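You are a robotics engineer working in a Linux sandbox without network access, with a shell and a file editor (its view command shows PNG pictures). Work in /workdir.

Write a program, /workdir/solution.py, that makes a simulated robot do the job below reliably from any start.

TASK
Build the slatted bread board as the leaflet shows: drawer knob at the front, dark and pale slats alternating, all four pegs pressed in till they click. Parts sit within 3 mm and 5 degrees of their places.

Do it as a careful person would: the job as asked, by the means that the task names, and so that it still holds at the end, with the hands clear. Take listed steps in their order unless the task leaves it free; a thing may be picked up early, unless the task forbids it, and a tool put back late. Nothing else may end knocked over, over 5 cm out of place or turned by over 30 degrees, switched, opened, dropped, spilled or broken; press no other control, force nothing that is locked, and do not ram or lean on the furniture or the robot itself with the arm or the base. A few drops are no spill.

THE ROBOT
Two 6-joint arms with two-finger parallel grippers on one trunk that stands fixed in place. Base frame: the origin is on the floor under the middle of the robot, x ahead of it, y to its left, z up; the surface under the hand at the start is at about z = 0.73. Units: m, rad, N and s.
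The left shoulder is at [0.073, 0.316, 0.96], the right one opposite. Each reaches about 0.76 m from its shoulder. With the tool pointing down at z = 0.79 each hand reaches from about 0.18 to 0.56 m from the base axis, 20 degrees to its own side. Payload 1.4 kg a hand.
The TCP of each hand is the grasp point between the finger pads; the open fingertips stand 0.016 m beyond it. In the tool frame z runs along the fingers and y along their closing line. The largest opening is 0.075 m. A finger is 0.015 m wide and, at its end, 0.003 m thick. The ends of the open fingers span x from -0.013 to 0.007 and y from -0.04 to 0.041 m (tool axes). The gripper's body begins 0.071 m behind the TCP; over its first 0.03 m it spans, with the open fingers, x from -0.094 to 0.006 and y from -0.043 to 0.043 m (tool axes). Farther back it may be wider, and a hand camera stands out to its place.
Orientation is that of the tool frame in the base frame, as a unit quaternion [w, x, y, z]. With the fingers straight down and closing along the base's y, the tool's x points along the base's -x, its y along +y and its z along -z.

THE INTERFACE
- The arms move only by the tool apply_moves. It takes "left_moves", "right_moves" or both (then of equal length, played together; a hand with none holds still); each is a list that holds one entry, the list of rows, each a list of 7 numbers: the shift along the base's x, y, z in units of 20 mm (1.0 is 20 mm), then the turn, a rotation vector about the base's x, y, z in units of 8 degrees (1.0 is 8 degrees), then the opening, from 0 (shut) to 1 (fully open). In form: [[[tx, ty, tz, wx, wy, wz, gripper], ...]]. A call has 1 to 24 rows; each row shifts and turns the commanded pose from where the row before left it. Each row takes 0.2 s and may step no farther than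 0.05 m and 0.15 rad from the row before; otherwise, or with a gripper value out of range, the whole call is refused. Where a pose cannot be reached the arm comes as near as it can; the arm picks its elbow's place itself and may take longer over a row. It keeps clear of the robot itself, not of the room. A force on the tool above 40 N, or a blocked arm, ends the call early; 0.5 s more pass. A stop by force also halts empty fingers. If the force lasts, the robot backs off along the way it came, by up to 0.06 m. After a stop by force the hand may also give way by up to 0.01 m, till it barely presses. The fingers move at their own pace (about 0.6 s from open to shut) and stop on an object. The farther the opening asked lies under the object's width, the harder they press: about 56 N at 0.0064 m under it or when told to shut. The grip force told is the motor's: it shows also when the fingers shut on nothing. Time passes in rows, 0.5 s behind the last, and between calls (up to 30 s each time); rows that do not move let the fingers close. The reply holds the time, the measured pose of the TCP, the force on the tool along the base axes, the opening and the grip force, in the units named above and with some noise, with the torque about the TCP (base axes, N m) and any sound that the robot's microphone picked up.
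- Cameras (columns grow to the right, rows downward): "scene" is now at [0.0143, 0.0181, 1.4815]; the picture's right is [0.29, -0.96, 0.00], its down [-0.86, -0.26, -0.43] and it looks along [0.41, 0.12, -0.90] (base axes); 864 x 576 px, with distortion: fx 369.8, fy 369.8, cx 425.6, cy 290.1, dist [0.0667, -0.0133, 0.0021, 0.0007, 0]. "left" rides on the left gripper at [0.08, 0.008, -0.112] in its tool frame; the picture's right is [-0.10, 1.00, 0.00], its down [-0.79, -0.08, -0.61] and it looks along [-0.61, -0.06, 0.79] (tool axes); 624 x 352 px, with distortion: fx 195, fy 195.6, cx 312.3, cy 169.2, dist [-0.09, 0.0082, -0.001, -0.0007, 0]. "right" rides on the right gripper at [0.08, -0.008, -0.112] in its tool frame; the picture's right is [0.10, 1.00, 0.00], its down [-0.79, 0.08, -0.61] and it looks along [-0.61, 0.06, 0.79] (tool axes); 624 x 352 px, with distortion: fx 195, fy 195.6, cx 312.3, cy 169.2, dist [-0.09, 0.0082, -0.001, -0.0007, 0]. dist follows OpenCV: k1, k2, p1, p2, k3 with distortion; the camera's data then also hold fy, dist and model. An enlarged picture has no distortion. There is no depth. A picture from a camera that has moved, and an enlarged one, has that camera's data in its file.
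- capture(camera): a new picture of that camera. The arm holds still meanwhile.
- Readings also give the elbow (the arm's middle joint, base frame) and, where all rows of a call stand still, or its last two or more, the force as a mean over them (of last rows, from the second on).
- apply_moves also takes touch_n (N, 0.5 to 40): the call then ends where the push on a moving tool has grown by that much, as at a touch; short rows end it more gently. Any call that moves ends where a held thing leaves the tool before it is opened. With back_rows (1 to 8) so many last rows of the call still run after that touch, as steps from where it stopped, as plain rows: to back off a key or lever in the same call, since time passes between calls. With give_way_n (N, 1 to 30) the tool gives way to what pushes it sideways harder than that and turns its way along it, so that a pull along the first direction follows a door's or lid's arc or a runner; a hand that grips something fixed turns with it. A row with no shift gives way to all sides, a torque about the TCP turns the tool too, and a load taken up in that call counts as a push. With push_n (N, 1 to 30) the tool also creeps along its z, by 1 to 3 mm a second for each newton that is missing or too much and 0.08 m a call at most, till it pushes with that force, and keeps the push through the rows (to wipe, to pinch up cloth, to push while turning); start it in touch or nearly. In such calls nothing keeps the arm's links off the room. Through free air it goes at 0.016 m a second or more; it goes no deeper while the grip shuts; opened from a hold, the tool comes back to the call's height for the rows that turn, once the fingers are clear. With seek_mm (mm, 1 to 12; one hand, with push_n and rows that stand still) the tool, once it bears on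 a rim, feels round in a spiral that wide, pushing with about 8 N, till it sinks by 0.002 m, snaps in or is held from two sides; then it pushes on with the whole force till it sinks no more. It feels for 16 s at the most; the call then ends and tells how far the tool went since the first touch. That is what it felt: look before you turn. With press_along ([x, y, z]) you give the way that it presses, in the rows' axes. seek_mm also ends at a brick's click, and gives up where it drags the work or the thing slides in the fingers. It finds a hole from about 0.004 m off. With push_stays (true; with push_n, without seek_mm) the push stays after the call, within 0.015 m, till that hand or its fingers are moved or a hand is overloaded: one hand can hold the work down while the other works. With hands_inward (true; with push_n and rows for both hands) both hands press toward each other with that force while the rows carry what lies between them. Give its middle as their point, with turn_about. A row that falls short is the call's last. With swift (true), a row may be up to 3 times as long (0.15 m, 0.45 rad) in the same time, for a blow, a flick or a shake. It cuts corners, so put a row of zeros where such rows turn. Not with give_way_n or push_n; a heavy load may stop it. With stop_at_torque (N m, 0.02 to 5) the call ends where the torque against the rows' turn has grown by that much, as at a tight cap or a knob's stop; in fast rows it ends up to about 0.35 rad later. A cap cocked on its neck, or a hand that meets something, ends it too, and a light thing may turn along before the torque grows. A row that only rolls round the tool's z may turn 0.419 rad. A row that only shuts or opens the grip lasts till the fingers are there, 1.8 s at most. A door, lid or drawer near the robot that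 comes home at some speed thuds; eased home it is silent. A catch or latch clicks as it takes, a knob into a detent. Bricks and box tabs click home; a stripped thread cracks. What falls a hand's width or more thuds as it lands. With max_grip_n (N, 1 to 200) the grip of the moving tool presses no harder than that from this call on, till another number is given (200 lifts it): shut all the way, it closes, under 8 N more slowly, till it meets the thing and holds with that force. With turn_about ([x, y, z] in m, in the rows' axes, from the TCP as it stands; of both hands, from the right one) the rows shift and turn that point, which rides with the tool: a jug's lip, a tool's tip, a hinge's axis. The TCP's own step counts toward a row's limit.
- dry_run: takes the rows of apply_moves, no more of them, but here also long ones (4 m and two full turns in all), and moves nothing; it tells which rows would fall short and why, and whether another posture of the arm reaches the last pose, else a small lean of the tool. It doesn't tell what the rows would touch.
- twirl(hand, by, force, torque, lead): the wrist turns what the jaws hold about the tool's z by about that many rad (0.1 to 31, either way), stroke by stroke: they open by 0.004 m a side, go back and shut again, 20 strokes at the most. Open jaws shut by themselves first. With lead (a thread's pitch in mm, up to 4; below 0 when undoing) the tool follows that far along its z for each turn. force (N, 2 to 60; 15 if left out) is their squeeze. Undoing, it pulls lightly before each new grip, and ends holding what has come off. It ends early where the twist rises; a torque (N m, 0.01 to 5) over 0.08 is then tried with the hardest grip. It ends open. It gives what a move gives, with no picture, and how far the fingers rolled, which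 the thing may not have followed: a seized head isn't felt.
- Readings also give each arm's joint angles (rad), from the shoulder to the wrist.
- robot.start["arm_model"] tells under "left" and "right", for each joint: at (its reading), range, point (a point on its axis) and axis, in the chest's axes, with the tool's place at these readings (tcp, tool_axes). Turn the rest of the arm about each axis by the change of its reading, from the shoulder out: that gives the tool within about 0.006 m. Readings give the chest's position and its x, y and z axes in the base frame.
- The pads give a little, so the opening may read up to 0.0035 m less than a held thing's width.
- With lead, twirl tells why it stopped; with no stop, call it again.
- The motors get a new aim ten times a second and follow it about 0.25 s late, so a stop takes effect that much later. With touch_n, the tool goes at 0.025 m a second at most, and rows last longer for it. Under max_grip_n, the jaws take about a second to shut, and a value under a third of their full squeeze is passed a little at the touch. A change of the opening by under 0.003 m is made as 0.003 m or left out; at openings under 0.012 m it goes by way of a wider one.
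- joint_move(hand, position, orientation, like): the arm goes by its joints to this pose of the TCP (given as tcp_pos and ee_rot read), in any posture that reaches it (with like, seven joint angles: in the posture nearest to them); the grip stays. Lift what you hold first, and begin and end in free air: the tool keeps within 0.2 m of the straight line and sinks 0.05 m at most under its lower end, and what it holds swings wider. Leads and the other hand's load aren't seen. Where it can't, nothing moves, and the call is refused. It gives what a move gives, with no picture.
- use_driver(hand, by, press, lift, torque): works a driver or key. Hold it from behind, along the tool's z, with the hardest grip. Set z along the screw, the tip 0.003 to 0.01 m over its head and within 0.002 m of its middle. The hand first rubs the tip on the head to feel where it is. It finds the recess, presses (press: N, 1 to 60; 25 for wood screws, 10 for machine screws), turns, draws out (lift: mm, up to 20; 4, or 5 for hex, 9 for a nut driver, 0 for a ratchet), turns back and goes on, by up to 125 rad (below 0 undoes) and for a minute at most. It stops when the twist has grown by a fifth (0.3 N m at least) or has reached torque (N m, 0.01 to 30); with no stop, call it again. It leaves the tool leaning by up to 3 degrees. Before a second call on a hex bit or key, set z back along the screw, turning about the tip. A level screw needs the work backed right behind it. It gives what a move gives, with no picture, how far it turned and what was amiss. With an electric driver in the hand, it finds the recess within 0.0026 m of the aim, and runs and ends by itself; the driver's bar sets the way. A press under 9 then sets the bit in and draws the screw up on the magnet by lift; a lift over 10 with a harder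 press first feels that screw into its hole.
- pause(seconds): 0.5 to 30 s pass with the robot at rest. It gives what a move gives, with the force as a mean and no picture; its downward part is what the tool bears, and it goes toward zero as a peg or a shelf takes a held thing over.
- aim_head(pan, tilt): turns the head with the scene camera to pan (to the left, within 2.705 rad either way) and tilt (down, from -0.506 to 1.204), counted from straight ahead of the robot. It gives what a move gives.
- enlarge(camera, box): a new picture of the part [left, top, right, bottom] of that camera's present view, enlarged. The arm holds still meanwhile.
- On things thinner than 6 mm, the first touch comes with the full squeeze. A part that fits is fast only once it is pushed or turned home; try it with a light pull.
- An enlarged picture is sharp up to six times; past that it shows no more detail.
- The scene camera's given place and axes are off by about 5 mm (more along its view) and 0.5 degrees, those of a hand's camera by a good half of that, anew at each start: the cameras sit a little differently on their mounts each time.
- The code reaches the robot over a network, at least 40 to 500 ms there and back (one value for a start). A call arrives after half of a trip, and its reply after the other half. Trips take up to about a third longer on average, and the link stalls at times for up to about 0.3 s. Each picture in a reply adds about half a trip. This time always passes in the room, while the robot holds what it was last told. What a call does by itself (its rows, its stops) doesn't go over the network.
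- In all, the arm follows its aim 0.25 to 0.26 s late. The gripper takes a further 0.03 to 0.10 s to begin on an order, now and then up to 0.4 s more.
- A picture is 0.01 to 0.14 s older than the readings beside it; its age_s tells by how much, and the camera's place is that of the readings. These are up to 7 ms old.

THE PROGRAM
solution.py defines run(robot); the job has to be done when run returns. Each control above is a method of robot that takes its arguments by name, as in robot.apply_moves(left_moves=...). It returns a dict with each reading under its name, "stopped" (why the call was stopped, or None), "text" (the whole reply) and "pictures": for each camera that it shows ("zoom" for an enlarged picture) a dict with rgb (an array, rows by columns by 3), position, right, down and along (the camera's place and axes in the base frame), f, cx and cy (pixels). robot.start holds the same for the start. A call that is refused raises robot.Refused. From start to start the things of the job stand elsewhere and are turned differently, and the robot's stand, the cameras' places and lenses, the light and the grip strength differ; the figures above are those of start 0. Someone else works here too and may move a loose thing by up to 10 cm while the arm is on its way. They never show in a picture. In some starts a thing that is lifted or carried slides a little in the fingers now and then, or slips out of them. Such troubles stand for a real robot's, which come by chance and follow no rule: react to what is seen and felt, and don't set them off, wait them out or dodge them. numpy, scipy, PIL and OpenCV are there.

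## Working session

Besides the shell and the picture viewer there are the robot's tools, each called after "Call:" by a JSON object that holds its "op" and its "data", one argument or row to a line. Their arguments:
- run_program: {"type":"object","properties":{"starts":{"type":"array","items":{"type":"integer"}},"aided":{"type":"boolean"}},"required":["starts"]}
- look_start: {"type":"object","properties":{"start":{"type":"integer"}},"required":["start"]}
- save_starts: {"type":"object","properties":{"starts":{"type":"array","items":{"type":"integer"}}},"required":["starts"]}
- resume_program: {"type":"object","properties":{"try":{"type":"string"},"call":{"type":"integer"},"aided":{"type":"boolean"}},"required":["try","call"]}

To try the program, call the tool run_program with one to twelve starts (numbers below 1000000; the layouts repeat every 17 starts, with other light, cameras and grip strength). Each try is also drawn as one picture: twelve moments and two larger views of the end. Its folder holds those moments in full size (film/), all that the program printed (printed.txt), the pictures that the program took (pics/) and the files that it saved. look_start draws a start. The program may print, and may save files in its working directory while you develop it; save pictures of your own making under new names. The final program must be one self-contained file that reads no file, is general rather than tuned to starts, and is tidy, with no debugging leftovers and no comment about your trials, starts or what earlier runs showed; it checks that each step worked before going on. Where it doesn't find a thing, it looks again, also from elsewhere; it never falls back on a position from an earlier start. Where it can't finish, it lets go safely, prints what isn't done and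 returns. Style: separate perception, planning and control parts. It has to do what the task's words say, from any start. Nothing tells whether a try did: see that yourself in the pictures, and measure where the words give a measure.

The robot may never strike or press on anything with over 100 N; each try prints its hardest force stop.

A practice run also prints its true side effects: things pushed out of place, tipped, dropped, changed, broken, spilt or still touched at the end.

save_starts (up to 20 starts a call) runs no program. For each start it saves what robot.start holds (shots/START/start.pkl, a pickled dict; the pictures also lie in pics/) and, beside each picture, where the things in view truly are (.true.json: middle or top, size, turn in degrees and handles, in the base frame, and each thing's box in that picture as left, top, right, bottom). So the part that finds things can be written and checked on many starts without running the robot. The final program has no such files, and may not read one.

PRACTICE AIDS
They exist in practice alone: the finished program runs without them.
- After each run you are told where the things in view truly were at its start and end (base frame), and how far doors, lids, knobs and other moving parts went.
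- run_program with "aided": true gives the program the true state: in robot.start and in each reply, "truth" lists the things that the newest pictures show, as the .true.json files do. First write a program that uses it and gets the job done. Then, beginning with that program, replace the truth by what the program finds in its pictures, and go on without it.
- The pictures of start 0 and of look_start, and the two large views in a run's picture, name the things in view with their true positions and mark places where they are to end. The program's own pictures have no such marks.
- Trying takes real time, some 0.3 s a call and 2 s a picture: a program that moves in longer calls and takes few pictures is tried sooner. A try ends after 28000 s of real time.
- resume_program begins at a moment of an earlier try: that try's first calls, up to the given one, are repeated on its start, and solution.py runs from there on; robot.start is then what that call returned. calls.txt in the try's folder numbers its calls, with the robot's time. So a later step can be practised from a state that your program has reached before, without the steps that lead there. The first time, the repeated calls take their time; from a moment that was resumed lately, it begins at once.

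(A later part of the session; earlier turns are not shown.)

```bash
cd /workdir && cat src/55_eyes.py src/70_job.py
```

```text
# ---------------------------------------------------------------------------
# Perception: taking pictures and keeping the table's model in step with them
# ---------------------------------------------------------------------------

WIDE_VIEW, TIP_VIEW = (60, 0, 564, 283), (222, 100, 402, 201)
FINE = (3 * MM, 1.9 * MM)
PADS = pose((0, 0, 10 * MM))


class Eyes:
    def __init__(self, robot, hands, table):
        self.robot, self.hands, self.table = robot, hands, table
        self.scene, self.lens, self.tiles, self.doubted = None, None, [], []

    def aim_head(self, pan, tilt):
        self.robot.aim_head(pan=pan, tilt=tilt)
        self.lens = self.robot.capture(camera="scene")["pictures"]["scene"]
        self.scene = Frame(camera_pose(self.lens))

    def scene_view(self, low, high):
        """An enlarged picture of a part of the table."""
        corners = [(x, y, z) for x, y in itertools.product(*zip(low, high)) for z in (TABLE_Z, 0.79)]
        uv = View(self.lens, self.scene).project(np.array(corners))[0]
        size = np.array(self.lens["rgb"].shape[1::-1])
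        box = np.r_[np.maximum(uv.min(0) - 4, 0), np.minimum(uv.max(0) + 4, size)]
        picture = self.robot.enlarge(camera="scene", box=box.tolist())["pictures"]["zoom"]
        return View(picture, self.scene)

    def scene_tiles(self):
        low, high = self.table.area
        ys = np.linspace(low[1], high[1], 5)
        return [self.scene_view((low[0], a), (high[0], b)) for a, b in zip(ys, ys[1:])]

    def first_survey(self):
        """Finds the mats, then the base and the parts, and trues up the scene camera on them."""
        table = self.table
        table.bodies.clear()
        finder = Finder(PlanView([self.scene_view(*table.area)], *table.area), table.bodies)
        if len(finder.find("mat", 2, 0.3)) < 2:
            return False
        table.bound()
        self.tiles = self.scene_tiles()
        finder.plan = PlanView(self.tiles, *table.area)
        if not finder.find("base", 1, 0.45):
            return False
        table.base = table.of_kind("base")[0]
        self.adjust(5 * MM, *FINE)
        finder.plan = PlanView(self.tiles, *table.area)
        finder.find_kit()
        self.adjust(*FINE)
        table.add_racks()
        return True

    def adjust(self, *reaches):
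        free = {b: leeway(b, 4, 1.5) for b in self.table.bodies}
        Fit(self.tiles, self.table.bodies, {self.scene: spread(5, 0.5), **free}).refine(*reaches)

    def survey(self):
        """Forgets the loose things that aren't where they were, and looks for all that is missing."""
        table = self.table
        for body in table.loose("holder", *GRIPS):
            fit = Fit(self.tiles, table.bodies, {body: leeway(body, 2, 1)}, [body]).refine(4 * MM, *FINE)
            share, count = fit.support()
            if share < 0.62 and count > 3:
                note("gone", body.kind, fit.support(), body.centre / MM)
                fit.undo()
                table.bodies.remove(body)
                table.lost += [body] if body.kind in KIT else []
        finder = Finder(PlanView(self.tiles, *table.area), table.bodies, table.racks)
        before = list(table.bodies)
        for body in table.lost:
            if finder.count(body.kind) < KIT[body.kind]:
                finder.find_near(body, 0.7)
        finder.find_kit()
        table.lost = [b for b in table.lost if finder.count(b.kind) < KIT[b.kind]]
        for b in table.bodies:
            if b not in before:
                note("found", b.kind, b.centre / MM, yaw_of(b.T) / DEG, b.T[2, :3] / DEG)

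    def search(self, hand):
        """Looks for the missing parts in a picture from a hand's camera."""
        table, view = self.table, self.look(hand)
        Finder(PlanView([view], *table.area), table.bodies, table.racks).find_kit()

    def view_table(self, whole):
        """New pictures of the board, or of all the table."""
        corners = self.table.base.corners[:, :2]
        self.tiles = (self.scene_tiles() if whole else
                      [self.scene_view(corners.min(0) - 0.03, corners.max(0) + 0.02)])
        return self.follow_board(120 if whole else 0)

    def stray_of(self, part):
        """How far a part of the board is seen to lie from where it is thought to."""
        fit = Fit(self.tiles, self.table.bodies, {part: leeway(part, 3, 1)}, [part])
        share = fit.search(9 * MM, 600).refine(4 * MM, *FINE).support()[0]
        note("check", part.kind, share, fit.strayed()[[0, 1, 5]] / spread(1, 1)[[0, 1, 5]])
        return share

    def follow_board(self, farthest):
        """Finds the base again with what is built on it, searching outward from where it was."""
        base, best = self.table.base, (0.0, self.table.base.T)
        was = base.T
        steps = range(-farthest, farthest + 1, 20)
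        for shift in sorted(itertools.product(steps, repeat=2), key=np.linalg.norm):
            base.put(shifted(was, np.r_[shift, 0] * MM))
            fit = Fit(self.tiles, self.table.bodies, {base: leeway(base, 7, 4)}, self.table.board())
            share = fit.search(22 * MM, 800).refine(5 * MM, *FINE).support()[0]
            best = max(best, (share, base.T), key=lambda pair: pair[0])
            if share > 0.62:
                break
        base.put(best[1] if best[0] > 0.45 else was)
        note("board", best[0], offset(was, base.T) / spread(1, 1))
        return best[0] > 0.45

    def fit(self, hand, view, free, measured=None):
        return Fit([view], self.table.bodies + hand.bodies, free, measured)

    def look(self, hand, box=WIDE_VIEW, without=(), bent=False):
        """Takes a picture and finds the hand's place from what it shows.

        An arm that bears on something is bent: the picture then tells nothing about its joints.
        """
        view = hand.picture(box)
        anchors = [b for b in self.table.bodies
                   if b is not hand.load and b not in without and view.shows(b.probes).any()]
        doubt = 1.3 * hand.model.doubt(hand.reading) + (spread(2, 0.8) if bent else spread(0.6, 0.1))
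        for widening in (1, 2.5):
            reach = np.clip(5 * doubt[:3].max() * widening, 8 * MM, 40 * MM)
            fit = self.fit(hand, view, {hand.frame: doubt * widening}, anchors)
            share, count = fit.search(reach, 1200 if reach < 20 * MM else 3000).refine(
                *[8 * MM] * int(reach > 20 * MM), 4 * MM, *FINE).support()
            if share > 0.55 and count > 15:
                break
            note("look?", share, count, fit.strayed() / spread(1, 1))
            fit.undo()
            if count <= 15 and hand.calibrated:
                return view
        else:
            raise Setback("the %s camera doesn't show what it should" % hand.side)
        roots = dict.fromkeys(b.chain()[-1] for b in anchors)
        free = {b: leeway(b, 1.5 if b is self.table.base else 1, 0.3) for b in roots}
        fit = self.fit(hand, view, {hand.frame: doubt * widening, **free}, anchors).refine(*FINE)
        seen = hand.frame.T
        fit.undo()
        if not bent:
            hand.model.update(hand.reading, seen, fit.covariance[:6, :6])
        hand.frame.local = seen if bent else hand.model.true(hand.reading)
        return view

    def close_box(self, hand, points):
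        """The part of a hand camera's picture that holds some points."""
        uv = View(hand.lens, hand.camera).project(points)[0]
        middle, size = (uv.min(0) + uv.max(0)) / 2, np.array(hand.lens["rgb"].shape[1::-1])
        half = np.clip((np.ptp(uv, axis=0) / size).max() + 0.1, 0.4, 0.8) * size / 2
        middle = np.clip(middle, half, size - half)
        return np.r_[middle - half, middle + half].tolist()

    def find_fingers(self, hand):
        """Measures where the hand's camera sits against the open fingertips."""
        view, seen = hand.picture(TIP_VIEW), hand.camera.T
        tips = Frame(hand.frame.T)
        fingers = [Body("finger", f.local, tips, f.shape) for f in hand.fingers.values()]
        fit = Fit([view], self.table.bodies + fingers, {tips: spread(3, 0.02)}, fingers)
        if fit.search(9 * MM, 800).refine(3 * MM, 1.5 * MM, 0.8 * MM).support()[0] < 0.6:
            return False
        hand.camera.local = inverse(tips.T) @ seen
        return True

    def find_part(self, hand, view, part, doubt, others=()):
        """Fits a part, with what rides on it, to a hand's picture; tells if that bears it out."""
        fit = Fit([view, *others], self.table.bodies + hand.bodies, {part: doubt},
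                  [b for b in self.table.bodies if part in b.chain()])
        reach = np.clip(3 * doubt[:3].max() + 0.2 * doubt[3:].max(), 6 * MM, 25 * MM)
        quality = fit.search(reach, 800).refine(4 * MM, *FINE).quality(part)
        note("seen", part.kind, quality, fit.support(), fit.strayed() / spread(1, 1))
        if quality < 0.38:
            fit.undo()
        return quality >= 0.38

    def mind_neighbours(self, hand, view):
        """Makes sure that the loose things near a hand are where they are thought to be."""
        for body in self.table.loose(*GRIPS):
            distance = np.linalg.norm((body.probes - hand.frame.T[:3, 3])[:, :2], axis=1).min()
            if distance < 0.16 and body not in self.doubted and view.shows(body.probes).any():
                fit = self.fit(hand, view, {body: leeway(body, 1.5, 0.7)}, [body])
                share, count = fit.refine(4 * MM, *FINE).support()
                fit.undo()
                if share < 0.3 and count >= 12:
                    self.doubted.append(body)
                    raise Setback("a %s has been moved" % body.kind)

    def find_load(self, hand, view, doubt, may_have_slid=True):
        """Measures how a part lies in the hand."""
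        part, hold = hand.load, Frame(PADS, hand.frame)
        part.ride_on(hold)
        best, least = PADS, 0.3
        for widened in (doubt, spread((8, 0.6, 4), (1, 7, 1)))[:1 + may_have_slid]:
            fit = self.fit(hand, view, {hold: widened}, [part])
            reach = np.clip(2.5 * widened[0] + 0.2 * widened[4], 5 * MM, 30 * MM)
            quality = fit.search(reach, 1200).refine(4 * MM, *FINE).quality(part)
            note("held", quality, fit.support(), fit.strayed() / spread(1, 1))
            if quality > least:
                best = hold.local
            fit.undo()
            if quality > 0.66:
                break
            least = max(quality + 0.15, 0.55)
        hold.local = best
        part.ride_on(hand.frame)

    def find_depth(self, peg, views, others=()):
        """Finds how deep a peg stands in its hole; gives the share of its edges that is borne out."""
        trials = []
        for z in np.arange(PEG_Z, RAIL_TOP + 6, 3) * MM:
            peg.local[2, 3] = z
            fit = Fit(views, self.table.bodies + list(others), {peg: spread((0.7, 0.7, 1.2), 0.01)}, [peg])
            share, count = fit.refine(*FINE).support()
            trials.append((share * count / (count + 3), peg.local))
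            fit.undo()
        share, best = max(trials, key=lambda trial: trial[0])
        peg.local[2, 3] = best[2, 3]
        note("depth", share, best[:3, 3] / MM)
        return share


# ---------------------------------------------------------------------------
# The job
# ---------------------------------------------------------------------------

# seats: the poses, in the base's frame, in which a part may be left at this place
Place = namedtuple("Place", "name kind seats")


def place(name, kind, xyz, yaws):
    return Place(name, kind, np.array([flat_pose(*np.array(xyz) * MM, yaw * DEG) for yaw in yaws]))


SIDES = (("right", 1), ("left", -1))
STEPS = [
    [place(side + " rail", "rail", (s * RAIL_X, 0, BASE_TOP), [90 + 90 * s]) for side, s in SIDES],
    [place("back rail", "back", (0, BACK_Y, BASE_TOP), (90, -90))],
    [place("drawer", "drawer", (0, -0.4, BASE_TOP), [0])],
    [place("dark slat %d" % (k + 4), "dark", (0, k * NOTCH_PITCH, SLAT_Z), (90, -90)) for k in (3, 1, -1, -3)],
    [place("pale slat %d" % (k + 4), "pale", (0, k * NOTCH_PITCH, SLAT_Z), (90, -90)) for k in (2, 0, -2)],
    [place(side + " keeper", "keeper", (s * RAIL_X, 0, RAIL_TOP), (0, 180)) for side, s in SIDES],
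    [place("%s %s peg" % (end, side), "peg", (s * RAIL_X, e * HOLE_Y, PEG_SET), range(0, 360, 10))
     for end, e in (("back", 1), ("front", -1)) for side, s in SIDES],
]
SLIDING = {"drawer": 2.0 * MM, "keeper": 3.5 * MM}  # parts that nothing locates, and how far off they may lie
HEAD_AIMS = ((0.15, 1.1), (0.0, 1.0), (0.35, 1.0), (0.15, 1.2))
PATIENCE, MOST_SETBACKS = 7, 40


def note(*words):
    pass


class Job:
    def __init__(self, robot):
        self.robot = robot
        self.hands = [Hand(robot, side) for side in ("left", "right")]
        self.table = Table()
        self.eyes = Eyes(robot, self.hands, self.table)
        self.planner = Planner(self.hands, self.table)
        self.skills = Skills(self.hands, self.table, self.eyes, self.planner)
        self.head_aims, self.trouble = itertools.cycle(HEAD_AIMS), None
        self.done, self.checked, self.clicked = {}, set(), set()

    def open_places(self, step):
        return [spot for spot in step if spot.name not in self.done]

    # -- keeping track --------------------------------------------------------

    def take_stock(self):
        """Clears the hands away and brings the model of the table up to date."""
        for hand in self.hands:
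            self.skills.withdraw(hand)
        if self.table.base is None:
            self.eyes.aim_head(*next(self.head_aims))
            if not self.eyes.first_survey():
                raise Setback("the mats or the base weren't found")
            return
        if not self.eyes.view_table(whole=True):
            raise Setback("the board wasn't found")
        self.check_parts()
        self.eyes.survey()
        for spot in next(filter(None, map(self.open_places, STEPS)), ()):
            self.recognise(spot)

    def inspect(self):
        for hand in self.hands:
            self.skills.park(hand)
        self.skills.attempt = None
        if not (self.eyes.view_table(whole=False) and self.check_parts()):
            raise Setback("a part isn't in its place")

    def check_parts(self):
        """Measures the parts that are new or could have moved; those out of place count as loose again."""
        all_well = True
        for spot in itertools.chain(*STEPS):
            part = self.done.get(spot.name)
            if part is None or (spot.name in self.checked and part.kind not in ("peg", *SLIDING)):
                continue
            if self.is_seated(part, spot):
                self.checked.add(spot.name)
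                continue
            all_well = False
            del self.done[spot.name]
            self.checked.discard(spot.name)
            self.clicked.discard(spot.name)
            part.ride_on(None)
        return all_well

    def is_seated(self, part, spot):
        known = spot.name in self.checked
        if part.kind == "peg":
            share = self.eyes.find_depth(part, self.eyes.tiles)
            return share > (0.25 if known else 0.45) and part.local[2, 3] < (RAIL_TOP - 4) * MM
        before = part.local
        share = self.eyes.stray_of(part)
        if share < 0.5:
            part.local = before
            return known and share > 0.25
        seat, miss = self.nearest_seat(part, spot)
        if part.kind not in SLIDING and miss < 2.5 * MM:
            part.local = seat.copy()
        return miss < SLIDING.get(part.kind, 2.5 * MM)

    def nearest_seat(self, part, spot):
        """The seat that a part is nearest to, and how far its ends are off along any of the base's axes."""
        base = self.table.base.T
        misses = [np.abs(miss_of(part, base @ seat) @ base[:3, :3]).max() for seat in spot.seats]
        return spot.seats[np.argmin(misses)], min(misses)

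    def recognise(self, spot):
        """A part that was lost on its way may have come to sit in its place."""
        table = self.table
        if spot.kind == "peg" and len(table.of_kind("peg")) < KIT["peg"]:
            peg = Body("peg", spot.seats[0], table.base)
            table.bodies.append(peg)
            if self.eyes.find_depth(peg, self.eyes.tiles) < 0.55:
                table.bodies.remove(peg)
            elif peg.local[2, 3] < (RAIL_TOP - 4) * MM:
                self.done[spot.name] = peg
            else:
                peg.ride_on(None)
        for part in table.loose(spot.kind) if spot.kind != "peg" else ():
            if self.nearest_seat(part, spot)[1] < 1.8 * MM:
                part.ride_on(table.base)
                self.done[spot.name] = part

    # -- building ---------------------------------------------------------------

    def parts_for(self, spots):
        """The loose parts to choose from; one that lies on the board has to be cleared first."""
        table, kind = self.table, spots[0].kind
        if not table.loose(kind):
            self.skills.search(kind)
        parts = sorted(table.loose(kind), key=lambda b: b.centre[0])
        astray = [b for b in parts if footprint_has(table.base, b.centre, 10 * MM)]
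        there = (table.base.T @ spots[0].seats[0])[:3, 3]
        return [min(astray, key=lambda b: np.linalg.norm(b.centre - there))] if astray else parts

    def fill(self, spots):
        """Takes a part to one of these places, or to where it can be taken better."""
        table, planner, skills = self.table, self.planner, self.skills
        parts = self.parts_for(spots)
        if spots[0].kind in SLIDING and self.slide_home(parts[0], spots[0]):
            return
        options = [(planner.move_for(parts, table.base.T @ s.seats), s) for s in spots]
        options = [option for option in options if option[0]]
        if not options:
            raise Setback("no way was found to fit the " + spots[0].name)
        move, spot = max(options, key=lambda option: option[0].cost)
        hand, part = move.hand, move.part
        note("MOVE", spot.name, hand.side, move.cost, move.roll, move.rest is not None, "w", move.width / MM, "p", angle_between(-move.grasp[:3, 2], UP) / DEG)
        skills.take(move)
        goals = table.base.T @ spot.seats if move.rest is None else move.rest[None]
        k = planner.goal_for(hand, goals)
        if k is None:
            skills.put_down(hand, planner.rest_for(hand))
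        elif move.rest is not None:
            skills.put_down(hand, move.rest)
        else:
            skills.put_in(hand, spot.seats[k])
            self.done[spot.name] = part

    def slide_home(self, part, spot):
        """Slides a part that lies flat close by its place; tells if it is such a one."""
        goal = self.table.base.T @ self.nearest_seat(part, spot)[0]
        near = (np.abs(offset(goal, part.T)) < spread((20, 40, 2), (1.5, 1.5, 12))).all()
        move = near and self.planner.direct(part, goal[None])
        if move:
            note("SLIDE", spot.name, offset(goal, part.T) / spread(1, 1))
            self.skills.slide(move, part, goal, 0.8 * MM)
            part.ride_on(self.table.base)
            self.done[spot.name] = part
        return bool(move)

    def draw_board_near(self):
        """Slides the board toward the robot, by a rail, till both arms can work on all of it."""
        table, base = self.table, self.table.base
        mats = table.of_kind("mat")
        front = min(mat.corners[:, 0].min() for mat in mats)
        heading = np.mean([yaw_of(mat.T) for mat in mats])
        middle = np.mean([mat.T[:2, 3] for mat in mats], 0)
        x = max(0.39, front + 0.085)
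        goal = flat_pose(x, middle[1] + (x - middle[0]) * np.tan(heading), TABLE_Z, heading - np.pi / 2)
        way = offset(base.T, goal)
        if abs(way[1]) < 15 * MM and abs(way[5]) < 7 * DEG:
            return
        moves = (self.planner.direct(rail, (goal @ rail.local)[None]) for rail in table.of_kind("rail"))
        move = min(filter(None, moves), key=lambda m: m.cost, default=None)
        if move:
            note("DRAG", move.hand.side, move.cost, way / spread(1, 1))
            self.skills.slide(move, base, goal, 8 * MM)
            self.inspect()

    def build(self):
        for number, step in enumerate(STEPS):
            if all(spot.name in self.checked for spot in step):
                continue
            if number == 1 and self.open_places(step):
                self.draw_board_near()
            for _ in range(3 * len(step)):
                spots = self.open_places(step)
                if spots:
                    self.fill(spots if number == 0 else spots[:1])
            if self.open_places(step):
                raise Setback("a part couldn't be brought to its place")
            self.inspect()
        for spot in STEPS[-1]:
            if spot.name not in self.clicked and self.skills.press(self.done[spot.name]):
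                self.clicked.add(spot.name)
        self.inspect()
        if len(self.clicked) < len(STEPS[-1]):
            raise Setback("a peg didn't click")

    def work(self):
        """Builds on till the board is done, or setbacks come with no progress between them."""
        best, in_a_row = 0, 0
        for _ in range(MOST_SETBACKS):
            try:
                self.take_stock()
                self.build()
                return True
            except (Setback, self.robot.Refused) as setback:
                note("SETBACK", setback)
                self.trouble = setback
            if self.skills.attempt:
                hand, T = self.skills.attempt
                hand.mishaps.append(T)
                self.skills.attempt = None
            progress = len(self.done) + len(self.checked) + len(self.clicked)
            best, in_a_row = max(best, progress), 1 if progress > best else in_a_row + 1
            if in_a_row == PATIENCE:
                break
        return False

    def give_up(self):
        for hand in self.hands:
            for step in (self.skills.withdraw, self.skills.release, self.skills.withdraw):
                try:
                    step(hand)
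                except (Setback, self.robot.Refused):
                    continue
        left = [spot.name for spot in itertools.chain(*STEPS) if spot.name not in self.checked]
        left += ["pressing the " + spot.name for spot in STEPS[-1] if spot.name not in self.clicked]
        print("Stopped, because %s. Not done: %s." % (self.trouble, ", ".join(left) or "the last check"))


def run(robot):
    job = Job(robot)
    if job.work():
        print("The bread board is built, and all four pegs have clicked.")
    else:
        job.give_up()
```

```bash
cd /workdir && cat src/60_skills.py dev/tail.py
```

```text
# ---------------------------------------------------------------------------
# Control: taking, fitting, sliding and pressing parts
# ---------------------------------------------------------------------------

PARKING = {"left": (0.45, -0.5, 1.45, 1.25, 0, 0), "right": (0, -0.5, 1.45, 1.25, 0, 0)}
TOOL_DOWN = turn(y=np.pi)

# A gate is a rim that a part has to pass, with the way through it and the height under which
# the part is through (both heights in mm over its seat). Each stage gives the place of the
# part's lowest corner (mm across, along and over the rim), how far the part is tipped toward
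# that corner (degrees along and across) and how far it is swung about its middle. The corner
# goes in first and slides up to the walls, which then guide the rest.
Gate = namedtuple("Gate", "rim stages through")
END_FIRST = [(0, -2.5, 2, 2.5, 0, 0), (0, -2.5, -4, 2.5, 0, 0), (0, 2.5, -4, 2.5, 0, 0),
             (0, 2.5, -6, 0, 0, 0), (0, 0.5, -10, 0, 0, 0)]
SIDE_FIRST = [(-3, -4, 3, 4, 0, 0), (-3, -4, -5, 4, 0, 0), (-3, 5, -5, 4, 0, 0), (-3, 5, -7, 0, 0, 0),
              (-3, 1, -14, 0, 0, 0)]
CORNER_FIRST = [(-2.5, -2.5, 1.5, 2, 16, 0), (-2.5, -2.5, -2.5, 2, 16, 0), (-2.5, 3, -2.5, 2, 16, 0),
                (-2.5, 3, -2.5, 0, 16, 0), (3.5, 3, -3.5, 0, 16, 0), (3.5, 2.5, -4, 0, 14, 1.2),
                (3.5, 2.5, -5, 0, 11, -1.2), (3, 2, -6, 0, 7, 1.2), (3, 2, -7, 0, 3, -1.2),
                (1, 1, -8, 0, 0, 0), (0, 0, -13.5, 0, 0, 0)]
RIM_FIRST = [(-2.2, 0, 1.5, 0, 14, 0), (-2.2, 0, -3, 0, 14, 0), (3.5, 0, -3, 0, 14, 0),
             (3.5, 2, -3.5, 0, 12, 0), (3.5, -2, -4, 0, 9, 0), (2.5, 1.5, -4.5, 0, 5, 0),
             (1.5, -1, -5, 0, 2, 0), (0, 0, -7.5, 0, 0, 0)]


def straight(depth):
    return [(0, 0, 1.5, 0, 0, 0), (0, 0, -depth, 0, 0, 0)]


PEG_SET = 30
ONTO_DOWELS = Gate(DOWEL_HEIGHT, straight(DOWEL_HEIGHT + 1.5), 2.5)
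INTO_NOTCHES = Gate(NOTCH_DEPTH, CORNER_FIRST, 2.3)
GATES = {
    "rail": [ONTO_DOWELS],
    "back": [Gate(RAIL_HEIGHT, END_FIRST, RAIL_HEIGHT - 6.5), ONTO_DOWELS],
    "drawer": [Gate(RAIL_HEIGHT, SIDE_FIRST, RAIL_HEIGHT - 8), Gate(0, straight(2), 4)],
    "dark": [INTO_NOTCHES],
    "pale": [INTO_NOTCHES],
    "keeper": [Gate(0, straight(1), 4)],
    "peg": [Gate(RAIL_TOP - PEG_SET, straight(8), RAIL_TOP - PEG_SET - 4)],
}
THROUGH_KEEPER = Gate(KEEPER_TOP - PEG_SET, RIM_FIRST, KEEPER_TOP - PEG_SET - 3.8)
INTO_HOLDER = Gate(HOLDER_HEIGHT - 12, RIM_FIRST, HOLDER_HEIGHT - 12 - 3.8)

# One gate on a part's way, with the body that has the gate and the part's seat in that body's frame
Leg = namedtuple("Leg", "host seat gate")


def ends_of(part):
    """The middles of the two ends of a part's underside, or a peg's tip, in its own frame."""
    if part.kind == "peg":
        return np.zeros((1, 3))
    low, high = part.shape.bounds
    along = np.abs(GRIPS[part.kind].site[:3, 1]) * (high - low) / 2
    return (low + high) / 2 * (1, 1, 0) + np.array([-along, along])


def miss_of(part, goal):
    """How far a part's ends are from their places at a goal, in the room's axes."""
    return carry(part.T, ends_of(part)) - carry(goal, ends_of(part))


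class Skills:
    def __init__(self, hands, table, eyes, planner):
        self.hands, self.table, self.eyes, self.planner = hands, table, eyes, planner
        self.attempt = None

    def travel(self, hand, goal):
        hand.follow(self.planner.route(hand, goal))

    def park(self, hand):
        if not hand.parked:
            self.travel(hand, hand.model.true(hand.model.kinematics.forward(np.array(PARKING[hand.side]))))
            hand.parked = True

    def engage(self, hand):
        """Clears the other arm away, and trues this one up if that is still to do."""
        for other in self.hands:
            if other is not hand:
                self.park(other)
        if hand.calibrated:
            return
        side = 1 if hand.side == "left" else -1
        x, y, _ = self.table.base.centre
        hand.opening = FULL_OPENING
        for shift, z, yaw in ((0.05, 0.87, 0), (0.1, 0.85, -50)):
            goal = flat_pose(min(x - 0.07, 0.42), y + side * shift, z, side * yaw * DEG) @ TOOL_DOWN
            while hand.model.room(goal) < 0.1:
                goal = shifted(goal, 0.01 * unit(hand.model.kinematics.foot - goal[:3, 3]) * (1, 1, 0))
            self.travel(hand, goal)
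            self.eyes.look(hand)
            if not hand.calibrated and self.eyes.find_fingers(hand):
                hand.calibrated = True
                self.eyes.look(hand)

    def withdraw(self, hand):
        """From wherever a step was broken off: puts back what the hand holds, and parks it."""
        if hand.parked:
            return
        hand.command = hand.reading
        if not hand.load and hand.opening == 0 and hand.width > 3 * MM:
            hand.set_opening(min(hand.width + 6 * MM, FULL_OPENING))
        if hand.frame.T[2, 3] < TABLE_Z + 0.12:
            hand.go(shifted(hand.aim, UP * 35 * MM), 12 * MM)
        if hand.load:
            self.put_down(hand, self.planner.rest_for(hand))
        self.park(hand)

    def release(self, hand):
        """The last resort: lowers the load onto whatever is under it, and lets go."""
        part = hand.load
        if not part:
            return
        others = [b for b in self.table.obstacles() if b is not part]
        points = carry(part.T, SKINS[part.kind])
        drop = (points[:, 2] - heights(others, points[:, :2])).min()
        hand.trace([shifted(hand.aim, UP * -max(drop, 0))])
        self.let_go(hand, None)

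    def search(self, kind):
        """Looks over the table from above the mats and the board, till a loose part of a kind is found."""
        table = self.table
        places = [body.centre for body in table.of_kind("mat", "base")]
        for (x, y, _), heading in itertools.product(places, (70, -70)):
            T = flat_pose(min(x, 0.45), y, 0.9, heading * DEG) @ TOOL_DOWN
            hand = max(self.hands, key=lambda h: h.model.room(T))
            if hand.model.room(T) > 0:
                self.engage(hand)
                self.travel(hand, T)
                self.eyes.search(hand)
                if table.loose(kind):
                    return
        raise Setback("no %s was found" % kind)

    # -- taking -------------------------------------------------------------

    def grip(self, move):
        """Looks at a part from above it, goes down round it and shuts the fingers."""
        hand, part, planner, eyes = move.hand, move.part, self.planner, self.eyes
        self.engage(hand)
        T = planner.rolled(part, move.grasp, move.roll)
        self.attempt = hand, T
        hand.opening = planner.opening_for(part, T, move.width) or move.width + LETTING_GO
        self.travel(hand, shifted(T, UP * HOVER))
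        low = part.corners[:, 2].max() + 5 * MM - carry(T, (0, 0, TIP))[2]
        subject = part.chain()[-1]
        level = subject.kind == "peg" or np.abs(subject.T[2, :3]).max() > 0.9999
        for height, shift in ((low, 3), (0, 1)):
            view = eyes.look(hand)
            doubt = leeway(subject, shift, 0.6 * shift) if level else spread(shift, 0.5 * shift)
            if not eyes.find_part(hand, view, subject, doubt, () if level else eyes.tiles):
                raise Setback("the %s isn't where it was" % part.kind)
            if height:
                eyes.mind_neighbours(hand, view)
            T = planner.rolled(part, move.grasp, move.roll)
            hand.go(shifted(T, UP * height), 12 * MM)
        hand.settle(T, PADS[None, :3, 3], 1.2 * MM, 2)
        hand.set_opening(0.0)
        note("shut", hand.width / MM, offset(T, hand.frame.T) / spread(1, 1))
        if not -3.5 * MM < hand.width - move.width < 2.5 * MM:
            raise Setback("the fingers missed the %s" % part.kind)

    def take(self, move):
        hand, part = move.hand, move.part
        self.grip(move)
        part.ride_on(hand.frame)
        part.local = self.squared(part, move.grasp)
        hand.load, hand.load_width = part, move.width
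        start = hand.aim
        free = shifted(start, UP * (32 if part.kind == "peg" else 10) * MM)
        hand.follow([[start, free], [free, shifted(start, UP * HOVER)]], 14 * MM)
        doubt = spread((2, 0.6, 1.2), (1 + abs(move.roll) / 3, 1.2, 0.6))
        self.eyes.find_load(hand, self.eyes.look(hand), doubt)

    @staticmethod
    def squared(part, grasp):
        """A part's pose in the hand once the pads have squared it up."""
        change = offset(PADS, part.local @ grasp @ PADS)
        if part.kind == "peg":
            change[3:] = 0
        return PADS @ nudge(change * (1, 0, 1, 0, 1, 0)) @ inverse(PADS) @ inverse(grasp)

    # -- putting ------------------------------------------------------------

    def bring(self, hand, T, tolerance, tries):
        """Holds the load at a pose in free air."""
        part = hand.load
        hand.settle(T @ inverse(part.local), carry(part.local, ends_of(part)), tolerance, tries)

    def lead(self, hand, poses, step=3 * MM):
        hand.trace([T @ inverse(hand.load.local) for T in poses], step)

    def let_go(self, hand, parent):
        part = hand.load
        part.ride_on(parent)
        hand.load = None
        hand.set_opening(hand.load_width + LETTING_GO)
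        rise = max(part.corners[:, 2].max() + 8 * MM - carry(hand.frame.T, (0, 0, TIP))[2], 15 * MM)
        hand.go(shifted(hand.aim, UP * rise), 10 * MM)
        return part

    def put_down(self, hand, rest):
        part = hand.load
        self.attempt = hand, rest @ inverse(part.local)
        if part.kind == "peg" and rest[2, 2] > 0.9:
            return self.put_in_holder(hand, rest)
        self.travel(hand, shifted(rest, UP * 20 * MM) @ inverse(part.local))
        view = self.eyes.look(hand)
        self.eyes.find_load(hand, view, spread((1.5, 0.3, 1), (0.3, 1, 0.3)))
        self.bring(hand, shifted(rest, UP * 3 * MM), 1.5 * MM, 2)
        self.lead(hand, [shifted(rest, UP * -MM)])
        self.let_go(hand, None).put(rest)

    def put_in_holder(self, hand, rest):
        holder = self.table.nearest("holder", rest[:3, 3])
        self.insert(hand, [Leg(holder, pose(UP * 12 * MM, inverse(holder.T) @ rest), INTO_HOLDER)])
        self.let_go(hand, None).put(rest)

    def put_in(self, hand, seat):
        """Fits the load to the board and lets go of it."""
        part, base = hand.load, self.table.base
        self.attempt = hand, base.T @ seat @ inverse(part.local)
        legs = [Leg(base, seat, gate) for gate in GATES[part.kind]]
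        if part.kind == "peg":
            keeper = self.table.nearest("keeper", (base.T @ seat)[:3, 3])
            over_hole = inverse(keeper.local) @ seat
            over_hole[:2, 3] = 0, np.sign(over_hole[1, 3]) * HOLE_Y * MM
            legs.insert(0, Leg(keeper, over_hole, THROUGH_KEEPER))
        self.insert(hand, legs)
        self.let_go(hand, base)
        part.local = seat.copy()
        if part.kind == "peg":
            self.eyes.find_depth(part, [self.eyes.look(hand, without=[part])], hand.bodies)

    def insert(self, hand, legs):
        """Brings the load through its gates to its seat, with a fresh start if it bears on a rim."""
        part = hand.load
        for attempt in range(4):
            way = self.way_in(hand, legs[0], attempt)
            self.line_up(hand, legs[0], way)
            for leg in legs:
                if not self.pass_gate(hand, leg, way if leg is legs[0] else self.way_in(hand, leg, 0), attempt):
                    break
            else:
                if part.kind == "peg":
                    self.lead(hand, [shifted(leg.host.T @ leg.seat, UP * -MM)])
                return
            clear = (legs[0].gate.rim + 12) * MM - miss_of(part, leg.host.T @ leg.seat)[:, 2].min()
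            hand.trace([shifted(hand.aim, UP * (clear + 5 * MM))], 6 * MM)
        raise Setback("the %s didn't go in" % part.kind)

    def way_in(self, hand, leg, attempt):
        """The load's poses at the stages of a gate, in the seat's frame.

        The end at the hand's camera goes first. Later attempts take another corner and a wider sweep.
        """
        part, grasp, goal = hand.load, inverse(hand.load.local), leg.host.T @ leg.seat
        stages = np.array(leg.gate.stages, float) * np.r_[np.full(2, 1.4 if attempt > 1 else 1), 1, 1, 1, 1]
        if part.kind == "peg":
            heading = np.arctan2(-grasp[0, 1], grasp[1, 1])
            corners = [(turn(z=heading + k * np.pi / 2), np.array([4 * MM, 0, 0]), 1, 1) for k in (0, 2, 1, 3)]
        else:
            axes = pose(R=GRIPS[part.kind].site)
            half = np.abs(carry(inverse(axes), part.shape.corners)).max(0)
            end = np.sign(carry(inverse(part.T @ axes), hand.camera.T[:3, 3])[1])
            corners = [(axes, half * (side, end, 0), side, end) for side in ((1, -1) if stages[0, 4] else (1,))]
        options = []
        for k, (axes, corner, side, end) in enumerate(corners):
            way = np.array([axes @ pose(corner + np.array([side * across, end * along, leg.gate.rim + up]) * MM)
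                            @ turn(x=-end * pitch * DEG) @ turn(y=side * roll * DEG) @ pose(-corner)
                            @ turn(z=swing * DEG) @ inverse(axes)
                            for across, along, up, pitch, roll, swing in stages])
            room = hand.model.room(goal @ way @ grasp).min()
            fits = room > 0 and self.planner.clear(goal @ way[len(way) // 3] @ grasp, hand.load_width, [part])
            merit = min(room, 0.15) - 0.06 * (k > 1) - 0.03 * (goal @ way[0] @ grasp)[2, 2]
            options.append((fits, merit, way))
        options.sort(key=lambda option: option[:2], reverse=True)
        return options[attempt % max(sum(option[0] for option in options), 1)][2]

    def line_up(self, hand, leg, way):
        """Holds the load over its first gate and measures both from there."""
        part = hand.load
        T = shifted(leg.host.T @ leg.seat @ way[0], UP * 14 * MM)
        if part.kind == "dark":  # its end doesn't show against the shade of a notch
            T = T @ pose((0, np.sign(carry(inverse(part.T), hand.camera.T[:3, 3])[1]) * 18 * MM, 0))
        if np.linalg.norm(offset(part.T, T)[:3]) < 40 * MM and miss_of(part, T)[:, 2].min() > -5 * MM and (
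                np.linalg.norm(offset(part.T, T)[3:]) < 35 * DEG):
            hand.go(T @ inverse(part.local), 15 * MM)
        else:
            self.travel(hand, T @ inverse(part.local))
        self.sight(hand, leg.host, False)

    def sight(self, hand, host, close):
        """Measures the load, and what it is to go into."""
        part, box = hand.load, WIDE_VIEW
        if close:
            ends = carry(part.T, ends_of(part))
            near = ends[np.linalg.norm(ends - hand.camera.T[:3, 3], axis=1).argmin()]
            if part.kind == "drawer":
                near = near + part.T[:3, :3] @ (0, -0.08, 0)
            around = np.array(list(itertools.product((-0.02, 0.02), (-0.02, 0.02), (-0.015, 0.015))))
            box = self.eyes.close_box(hand, np.vstack([near + around, hand.frame.T[:3, 3]]))
        view = self.eyes.look(hand, box)
        for body in host.chain()[::-1]:
            doubt = leeway(body, 0.7, 0.15) if close else leeway(body, 2, 0.5)
            if not self.eyes.find_part(hand, view, body, doubt):
                raise Setback("the %s isn't where it was" % body.kind)
        shaded = close and part.kind == "dark"
        sway = 1 if part.kind == "peg" else 0.3
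        self.eyes.find_load(hand, view, spread((0.4 if shaded else 1.2, 0.3, 0.8), (sway, 0.8, sway)), not shaded)

    def pass_gate(self, hand, leg, way, attempt):
        """Leads the load through a gate; at a plain one it also feels about for the opening."""
        part, (host, seat, gate) = hand.load, leg
        self.bring(hand, shifted(host.T @ seat @ way[0], UP * 2.5 * MM), 1.2 * MM, 2)
        self.sight(hand, host, True)
        way = host.T @ seat @ way
        self.bring(hand, way[0], 0.6 * MM, 3)
        note("aimed", miss_of(part, way[0]) / MM)
        self.lead(hand, way[1:], 2.5 * MM)
        through = (gate.through + 0.3 * attempt) * MM
        if self.is_below(hand, host.T @ seat, through):
            return True
        if len(way) > 2 or not gate.rim:
            return False
        touching = shifted(way[0], UP * -4.5 * MM)
        middle = carry(touching, ends_of(part)).mean(0)
        swing = 0 if part.kind == "peg" else 1 / 0.15
        self.lead(hand, [pose(middle + radius * np.array([np.cos(a), np.sin(a), 0]))
                         @ turn(z=swing * radius * np.sin(2.5 * a)) @ pose(-middle) @ touching
                         for a, radius in zip(np.arange(36) * np.pi / 3, np.linspace(1.5, 4.5, 36) * MM)]
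                  + [touching, way[-1]], 5 * MM)
        return self.is_below(hand, host.T @ seat, through)

    def is_below(self, hand, goal, height):
        """Whether the load is seen to have sunk to some height over a goal.

        The soft arm's readings hide much of a blockage, and a bar pivots between the pads:
        so it is judged by a picture, and near the grip.
        """
        part = hand.load
        note("felt", miss_of(part, goal) / MM)
        self.eyes.look(hand, bent=True)
        points = np.zeros((1, 3))
        if part.kind != "peg":
            along, gripped = GRIPS[part.kind].site[:3, 1], (inverse(part.local) @ PADS)[:3, 3]
            points = np.array([gripped - 0.04 * along, gripped + 0.04 * along, points[0]])
        miss = carry(part.T, points) - carry(goal, points)
        note("gate", height / MM, miss / MM)
        return miss[:, 2].max() < height and np.linalg.norm(miss[:, :2], axis=1).max() < 8 * MM

    # -- sliding and pressing -------------------------------------------------

    def slide(self, move, body, goal, tolerance):
        """Grips a part and slides the body that it belongs to over what it rests on."""
        hand = move.hand
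        self.grip(move)
        hold, level = inverse(body.T) @ hand.frame.T, body.T[2, 3]
        target = shifted(goal @ hold, UP * -3 * MM)
        for _ in range(4):
            hand.trace([target])
            body.put(hand.frame.T @ inverse(hold))
            miss = offset(goal, body.T)
            note("slid", miss / spread(1, 1))
            if np.linalg.norm(miss[:2]) < tolerance and abs(miss[5]) < 2.5 * DEG:
                break
            target = flat_pose(*goal[:2, 3], 0, -miss[5]) @ pose(np.r_[-body.T[:2, 3], 0]) @ target
        body.put(flat_pose(*body.T[:2, 3], level, yaw_of(body.T)))
        hand.trace([shifted(body.T @ hold, UP * -MM)])
        hand.set_opening(move.width + 2 * LETTING_GO)
        hand.go(shifted(hand.aim, UP * HOVER), 15 * MM)

    def press(self, peg):
        """Presses a peg's head with the shut fingertips till it clicks; tells if it did."""
        base = self.table.base
        hand, T = self.planner.press_for(peg)
        self.attempt = hand, T
        self.engage(hand)
        hold = inverse(peg.T) @ T
        hand.opening = 0.0
        self.travel(hand, shifted(T, UP * 25 * MM))
        for height in (8 * MM, 2 * MM):
            view = self.eyes.look(hand)
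            self.eyes.find_part(hand, view, base, leeway(base, 2, 0.5))
            if self.eyes.find_depth(peg, [view], hand.bodies) < 0.4:
                raise Setback("a peg isn't where it was")
            hand.settle(shifted(peg.T @ hold, UP * height), FINGERTIP[None], 0.8 * MM, 3)
        start, clicked = hand.frame.T, False
        note("press", hand.side, angle_between(-T[:3, 2], UP) / DEG, peg.local[2, 3] / MM)
        for force in (6, 10, 14, 18, 22, 26, 30):
            hand.play([None] * 10, push_n=force, press_along=[0, 0, -1])
            note("pressed", force, carry(inverse(base.T) @ hand.frame.T, FINGERTIP) / MM,
                 offset(start, hand.frame.T)[3:] / DEG, hand.reply[hand.side + "_wrist_force"])
            clicked = "click" in hand.reply["text"]
            if clicked:
                break
        hand.go(shifted(start, UP * 15 * MM), 10 * MM)
        self.eyes.find_depth(peg, [self.eyes.look(hand, without=[peg])], hand.bodies)
        return clicked




# ======================= development only =======================
import pickle, time, traceback
np.set_printoptions(precision=1, suppress=True, linewidth=200)
LIMIT = 4200; _T0 = time.time(); _LOG = []; _NOTES = open("notes.txt", "w"); _CLOCK = [0.0]


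def note(*words):
    text = " ".join("%.2f" % w if isinstance(w, float) else str(np.array(w).ravel()) if isinstance(w, (np.ndarray, list, tuple)) else str(w) for w in words)
    _NOTES.write("%d %.0f %s\n" % (len(_LOG), _CLOCK[0], text)); _NOTES.flush()


class Recorder:
    def __init__(self, robot):
        self.robot, self.start, self.Refused = robot, robot.start, robot.Refused

    def __getattr__(self, name):
        def call(**kw):
            if time.time() - _T0 > LIMIT: raise RuntimeError('dev time limit')
            reply = getattr(self.robot, name)(**kw)
            _LOG.append((name, kw, reply)); _CLOCK[0] = reply.get("time_s", _CLOCK[0])
            if reply.get("stopped"): note("STOP", reply["stopped"][:90])
            if "click" in reply["text"] or "thud" in reply["text"] or "sound" in reply["text"]: note("SOUND", {k: v for k, v in reply.items() if "sound" in k or "hear" in k}, [l[:120] for l in reply["text"].split("\n") if "click" in l or "thud" in l or "sound" in l])
            return reply
        return call


def run(robot):
    rec = Recorder(robot); t0 = time.time(); job = None
    try:
        job = Job(rec)
        DEV(job)
    except Exception:
        note(traceback.format_exc()); print(traceback.format_exc()[-200:])
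    finally:
        pickle.dump((robot.start, _LOG), open("log.pkl", "wb"))
        print("done", len(job.done), "clicked", len(job.clicked), "real %.0f" % (time.time() - t0))


def DEV(job):
    if not job.work(): job.give_up()

PATIENCE = 4
```

```bash
cd /workdir && cat dev/ed.py dev/snaplib.py dev/snap.py dev/mock.py | head -220; ls runs; ls dev
```

```text
def sub(f,a,b):
    f='/workdir/src/'+f; s=open(f).read(); assert s.count(a)==1,(f,a,s.count(a)); open(f,'w').write(s.replace(a,b))
def cut(f,a,b,new):
    """replace from the start of a up to the start of b (None: end of file)"""
    f='/workdir/src/'+f; s=open(f).read(); assert s.count(a)==1,(f,a,s.count(a)); i=s.index(a); j=len(s) if b is None else s.index(b,i+1)
    open(f,'w').write(s[:i]+new+s[j:])
from lib import *
import lib,copy,functools
Shape.__deepcopy__=lambda s,memo:s
class Old:
    def __new__(cls,*a): o=object.__new__(cls); o.t=a; return o
class U(pickle.Unpickler):
    def find_class(s,m,n):
        if m=='lib': return lib.__dict__.get(n,Old)
        return super().find_class(m,n)
def lit(v):
    if isinstance(v,View) and v.image is None: v.image=cv2.GaussianBlur(v.rgb.astype(np.float32),(0,0),0.7)
    return v
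class Snap: pass
def snaps(run,tag=None,calls=None):
    for k,name,d in U(open(f'/workdir/snaps/{run}.pkl','rb')).load():
        if (tag and name not in tag.split()) or (calls and k not in calls): continue
        s=Snap(); s.__dict__.update(d); s.k,s.tag,s.run=k,name,run
        for v in [s.view,*s.args,*s.tiles]: lit(v)
        for b in s.table.bodies:
            if b.kind in SHAPES: b.shape=SHAPES[b.kind]
        s.eyes=Eyes(None,s.hands,s.table); s.eyes.tiles,s.eyes.scene=s.tiles,s.scene
        s.planner=Planner(s.hands,s.table); s.skills=Skills(s.hands,s.table,s.eyes,s.planner)
        yield s
def snap(run,tag,k): return next(snaps(run,tag,[k]))
def say(*w): print('  ',*[np.round(x,2) if isinstance(x,(float,np.ndarray,tuple)) else x for x in w])
def label(im,t): cv2.putText(im,t,(5,18),0,0.5,(0,0,0),3); cv2.putText(im,t,(5,18),0,0.5,(0,255,255),1); return im
R10=['010_start%d'%s for s in (1,3,6,7,8,9,11,14,15,16)]
# snapshots of the whole job just before chosen methods of a logged run (replayed with the run's own code)
import os,sys,pickle,copy,types
os.environ.setdefault('OMP_NUM_THREADS','1'); os.environ.setdefault('OPENBLAS_NUM_THREADS','1')
run=sys.argv[1]
src=open(f'/workdir/runs/{run}/solution.py').read()
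body,tail=src.split('# ======================= development only')
lib=types.ModuleType('lib'); sys.modules['lib']=lib
exec(compile(body,'run','exec'),lib.__dict__)
for line in tail.split('\n'):
    if line.startswith('PATIENCE'): exec(line,lib.__dict__)
class Stop(BaseException): pass
class Replay:
    Refused=KeyError
    def __init__(s): s.start,s.L=pickle.load(open(f'/workdir/runs/{run}/log.pkl','rb')); s.k=0
    def __getattr__(s,name):
        if name.startswith('__'): raise AttributeError(name)
        def call(**kw):
            if s.k>=len(s.L): raise Stop()
            n,_,r=s.L[s.k]; s.k+=1
            if n!=name: print('diverged at',s.k,n,name); raise Stop()
            return r
        return call
    def __deepcopy__(s,memo): return None
lib.Shape.__deepcopy__=lambda s,memo:s
def view_copy(s,memo):
    v=lib.View.__new__(lib.View); v.__dict__.update(s.__dict__); v.frame=copy.deepcopy(s.frame,memo); v.image=None; return v
lib.View.__deepcopy__=view_copy
def hand_copy(s,memo):
    v=lib.Hand.__new__(lib.Hand); memo[id(s)]=v
    for k,x in s.__dict__.items(): v.__dict__[k]=x if k=='lens' else None if k in('robot','reply') else copy.deepcopy(x,memo)
    return v
lib.Hand.__deepcopy__=hand_copy
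r=Replay(); job=lib.Job(r); out=[]
def hook(cls,name):
    f=getattr(cls,name)
    def g(self,*a,**k):
        e=job.eyes
        out.append((r.k,name,copy.deepcopy(dict(table=job.table,hands=job.hands,tiles=e.tiles,scene=e.scene,done=job.done,checked=job.checked,args=a,kw=k,view=getattr(job,'last',None)))))
        return f(self,*a,**k)
    setattr(cls,name,g)
pic=lib.Hand.picture
def picture(s,*a,**k): job.last=pic(s,*a,**k); return job.last
lib.Hand.picture=picture
for cls,names in ((lib.Eyes,'find_part find_load find_depth survey follow_board mind_neighbours'),(lib.Planner,'goal_for move_for route'),(lib.Skills,'way_in pass_gate is_below grip let_go')):
    for n in names.split():
        if hasattr(cls,n): hook(cls,n)
try:
    if not job.work(): job.give_up()
except Stop: pass
pickle.dump(out,open(f'/workdir/snaps/{run}.pkl','wb')); print(run,len(out),r.k,len(r.L))
# Kinematic dry run of the job's logic: perfect arms, no pictures.
from t16 import *
import lib,random
class Fake:
    Refused=KeyError
    def __init__(s,job,fail): s.job=job; s.t=0; s.calls=0; s.worst=[]; s.fail=fail
    def apply_moves(s,**kw):
        s.calls+=1
        for h in s.job.hands:
            rows=kw.get(h.side+'_moves')
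            if not rows: continue
            T=h.reading.copy(); room=9; gap=9
            for r in rows[0]:
                assert np.linalg.norm(r[:3])*0.02<=0.05 and np.linalg.norm(r[3:6])*8*DEG<=0.15 and 0<=r[6]<=1,r
                T=pose(T[:3,3]+np.array(r[:3])*0.02,rotation(np.array(r[3:6])*8*DEG)@T[:3,:3]); s.t+=0.2
                room=min(room,float(h.model.room(h.model.true(T))))
                if h.opening>0 or h.load: gap=min(gap,s.job.planner.gap(carry(h.model.true(T),gripper_points(h.load_width if h.load else h.opening)[0]),0,[h.load]))
            s.t+=0.8
            if room<-0.015 or gap<-1*MM: print('    ! room %.3f gap %.1f'%(room,gap/MM),[f.name for f in traceback.extract_stack()[-8:-1]])
            w=h.opening if h.opening>0 else s.job.width
            v=rotvec(T); a=np.linalg.norm(v)
            return {h.side+'_tcp_pos':T[:3,3],h.side+'_ee_rot':np.r_[np.cos(a/2),unit(v)*np.sin(a/2)],h.side+'_width':w,'stopped':None,'text':'click' if 'push_n' in kw else '',h.side+'_wrist_force':[0,0,0]}
import traceback
def mock(run,fail=0.0,verbose=True):
    job=load_map(run); rb=Fake(job,fail); job.width=0; job.robot=rb
    for h in job.hands:
        h.robot=rb; h.calibrated=True; h.command=h.reading
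    e=job.eyes
    def look(*a,**k): rb.t+=0.7
    e.look=look; e.find_part=lambda *a:True; e.mind_neighbours=e.find_load=e.survey=e.search=lambda *a:None
    e.find_depth=lambda *a:0.9; e.view_table=lambda **k:True; e.stray_of=lambda p:0.9
    g=job.skills.grip
    def grip(m): job.width=m.width; g(m)
    job.skills.grip=grip
    ib=job.skills.is_below
    job.skills.is_below=lambda *a: ib(*a) and random.random()>=fail
    lib.note=lambda *w: print(' ',round(rb.t),*[round(x,1) if isinstance(x,float) else x for x in w]) if w[0] in ('SETBACK','SLIDE') or (verbose and w[0] in ('MOVE','DRAG')) else None
    t=time.time(); ok=job.work(); print(run,ok,'sim',round(rb.t),'calls',rb.calls,'cpu',round(time.time()-t))
    if not ok: job.give_up()
if __name__=='__main__':
    for r in sys.argv[2:]: mock(r,float(sys.argv[1]),len(sys.argv)==3)
002_start1
003_start0
004_start0
005_start10
005_start11
005_start13
005_start4
006_start2
007_start12
007_start2
007_start7
008_start0
008_start12
008_start2
008_start7
009_start0
009_start10
009_start13
009_start2
009_start4
009_start5
010_start1
010_start11
010_start14
010_start15
010_start16
010_start3
010_start6
010_start7
010_start8
010_start9
e1.py
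e2.py
e3.py
ed.py
exp_common.py
geo1.py
geo2.py
lib.py
mock.py
pics.py
replay.py
snap.py
snaplib.py
t1.py
t10.py
t11.py
t12.py
t13.py
t14.py
t15.py
t16.py
t17.py
t18.py
t19.py
t2.py
t20.py
t21.py
t22.py
t23.py
t24.py
t25.py
t26.py
t27.py
t28.py
t29.py
t3.py
t30.py
t31.py
t32.py
t33.py
t34.py
t35.py
t36.py
t37.py
t38.py
t39.py
t4.py
t40.py
t41.py
t42.py
t43.py
t5.py
t6.py
t7.py
t8.py
t9.py
tail.py
```

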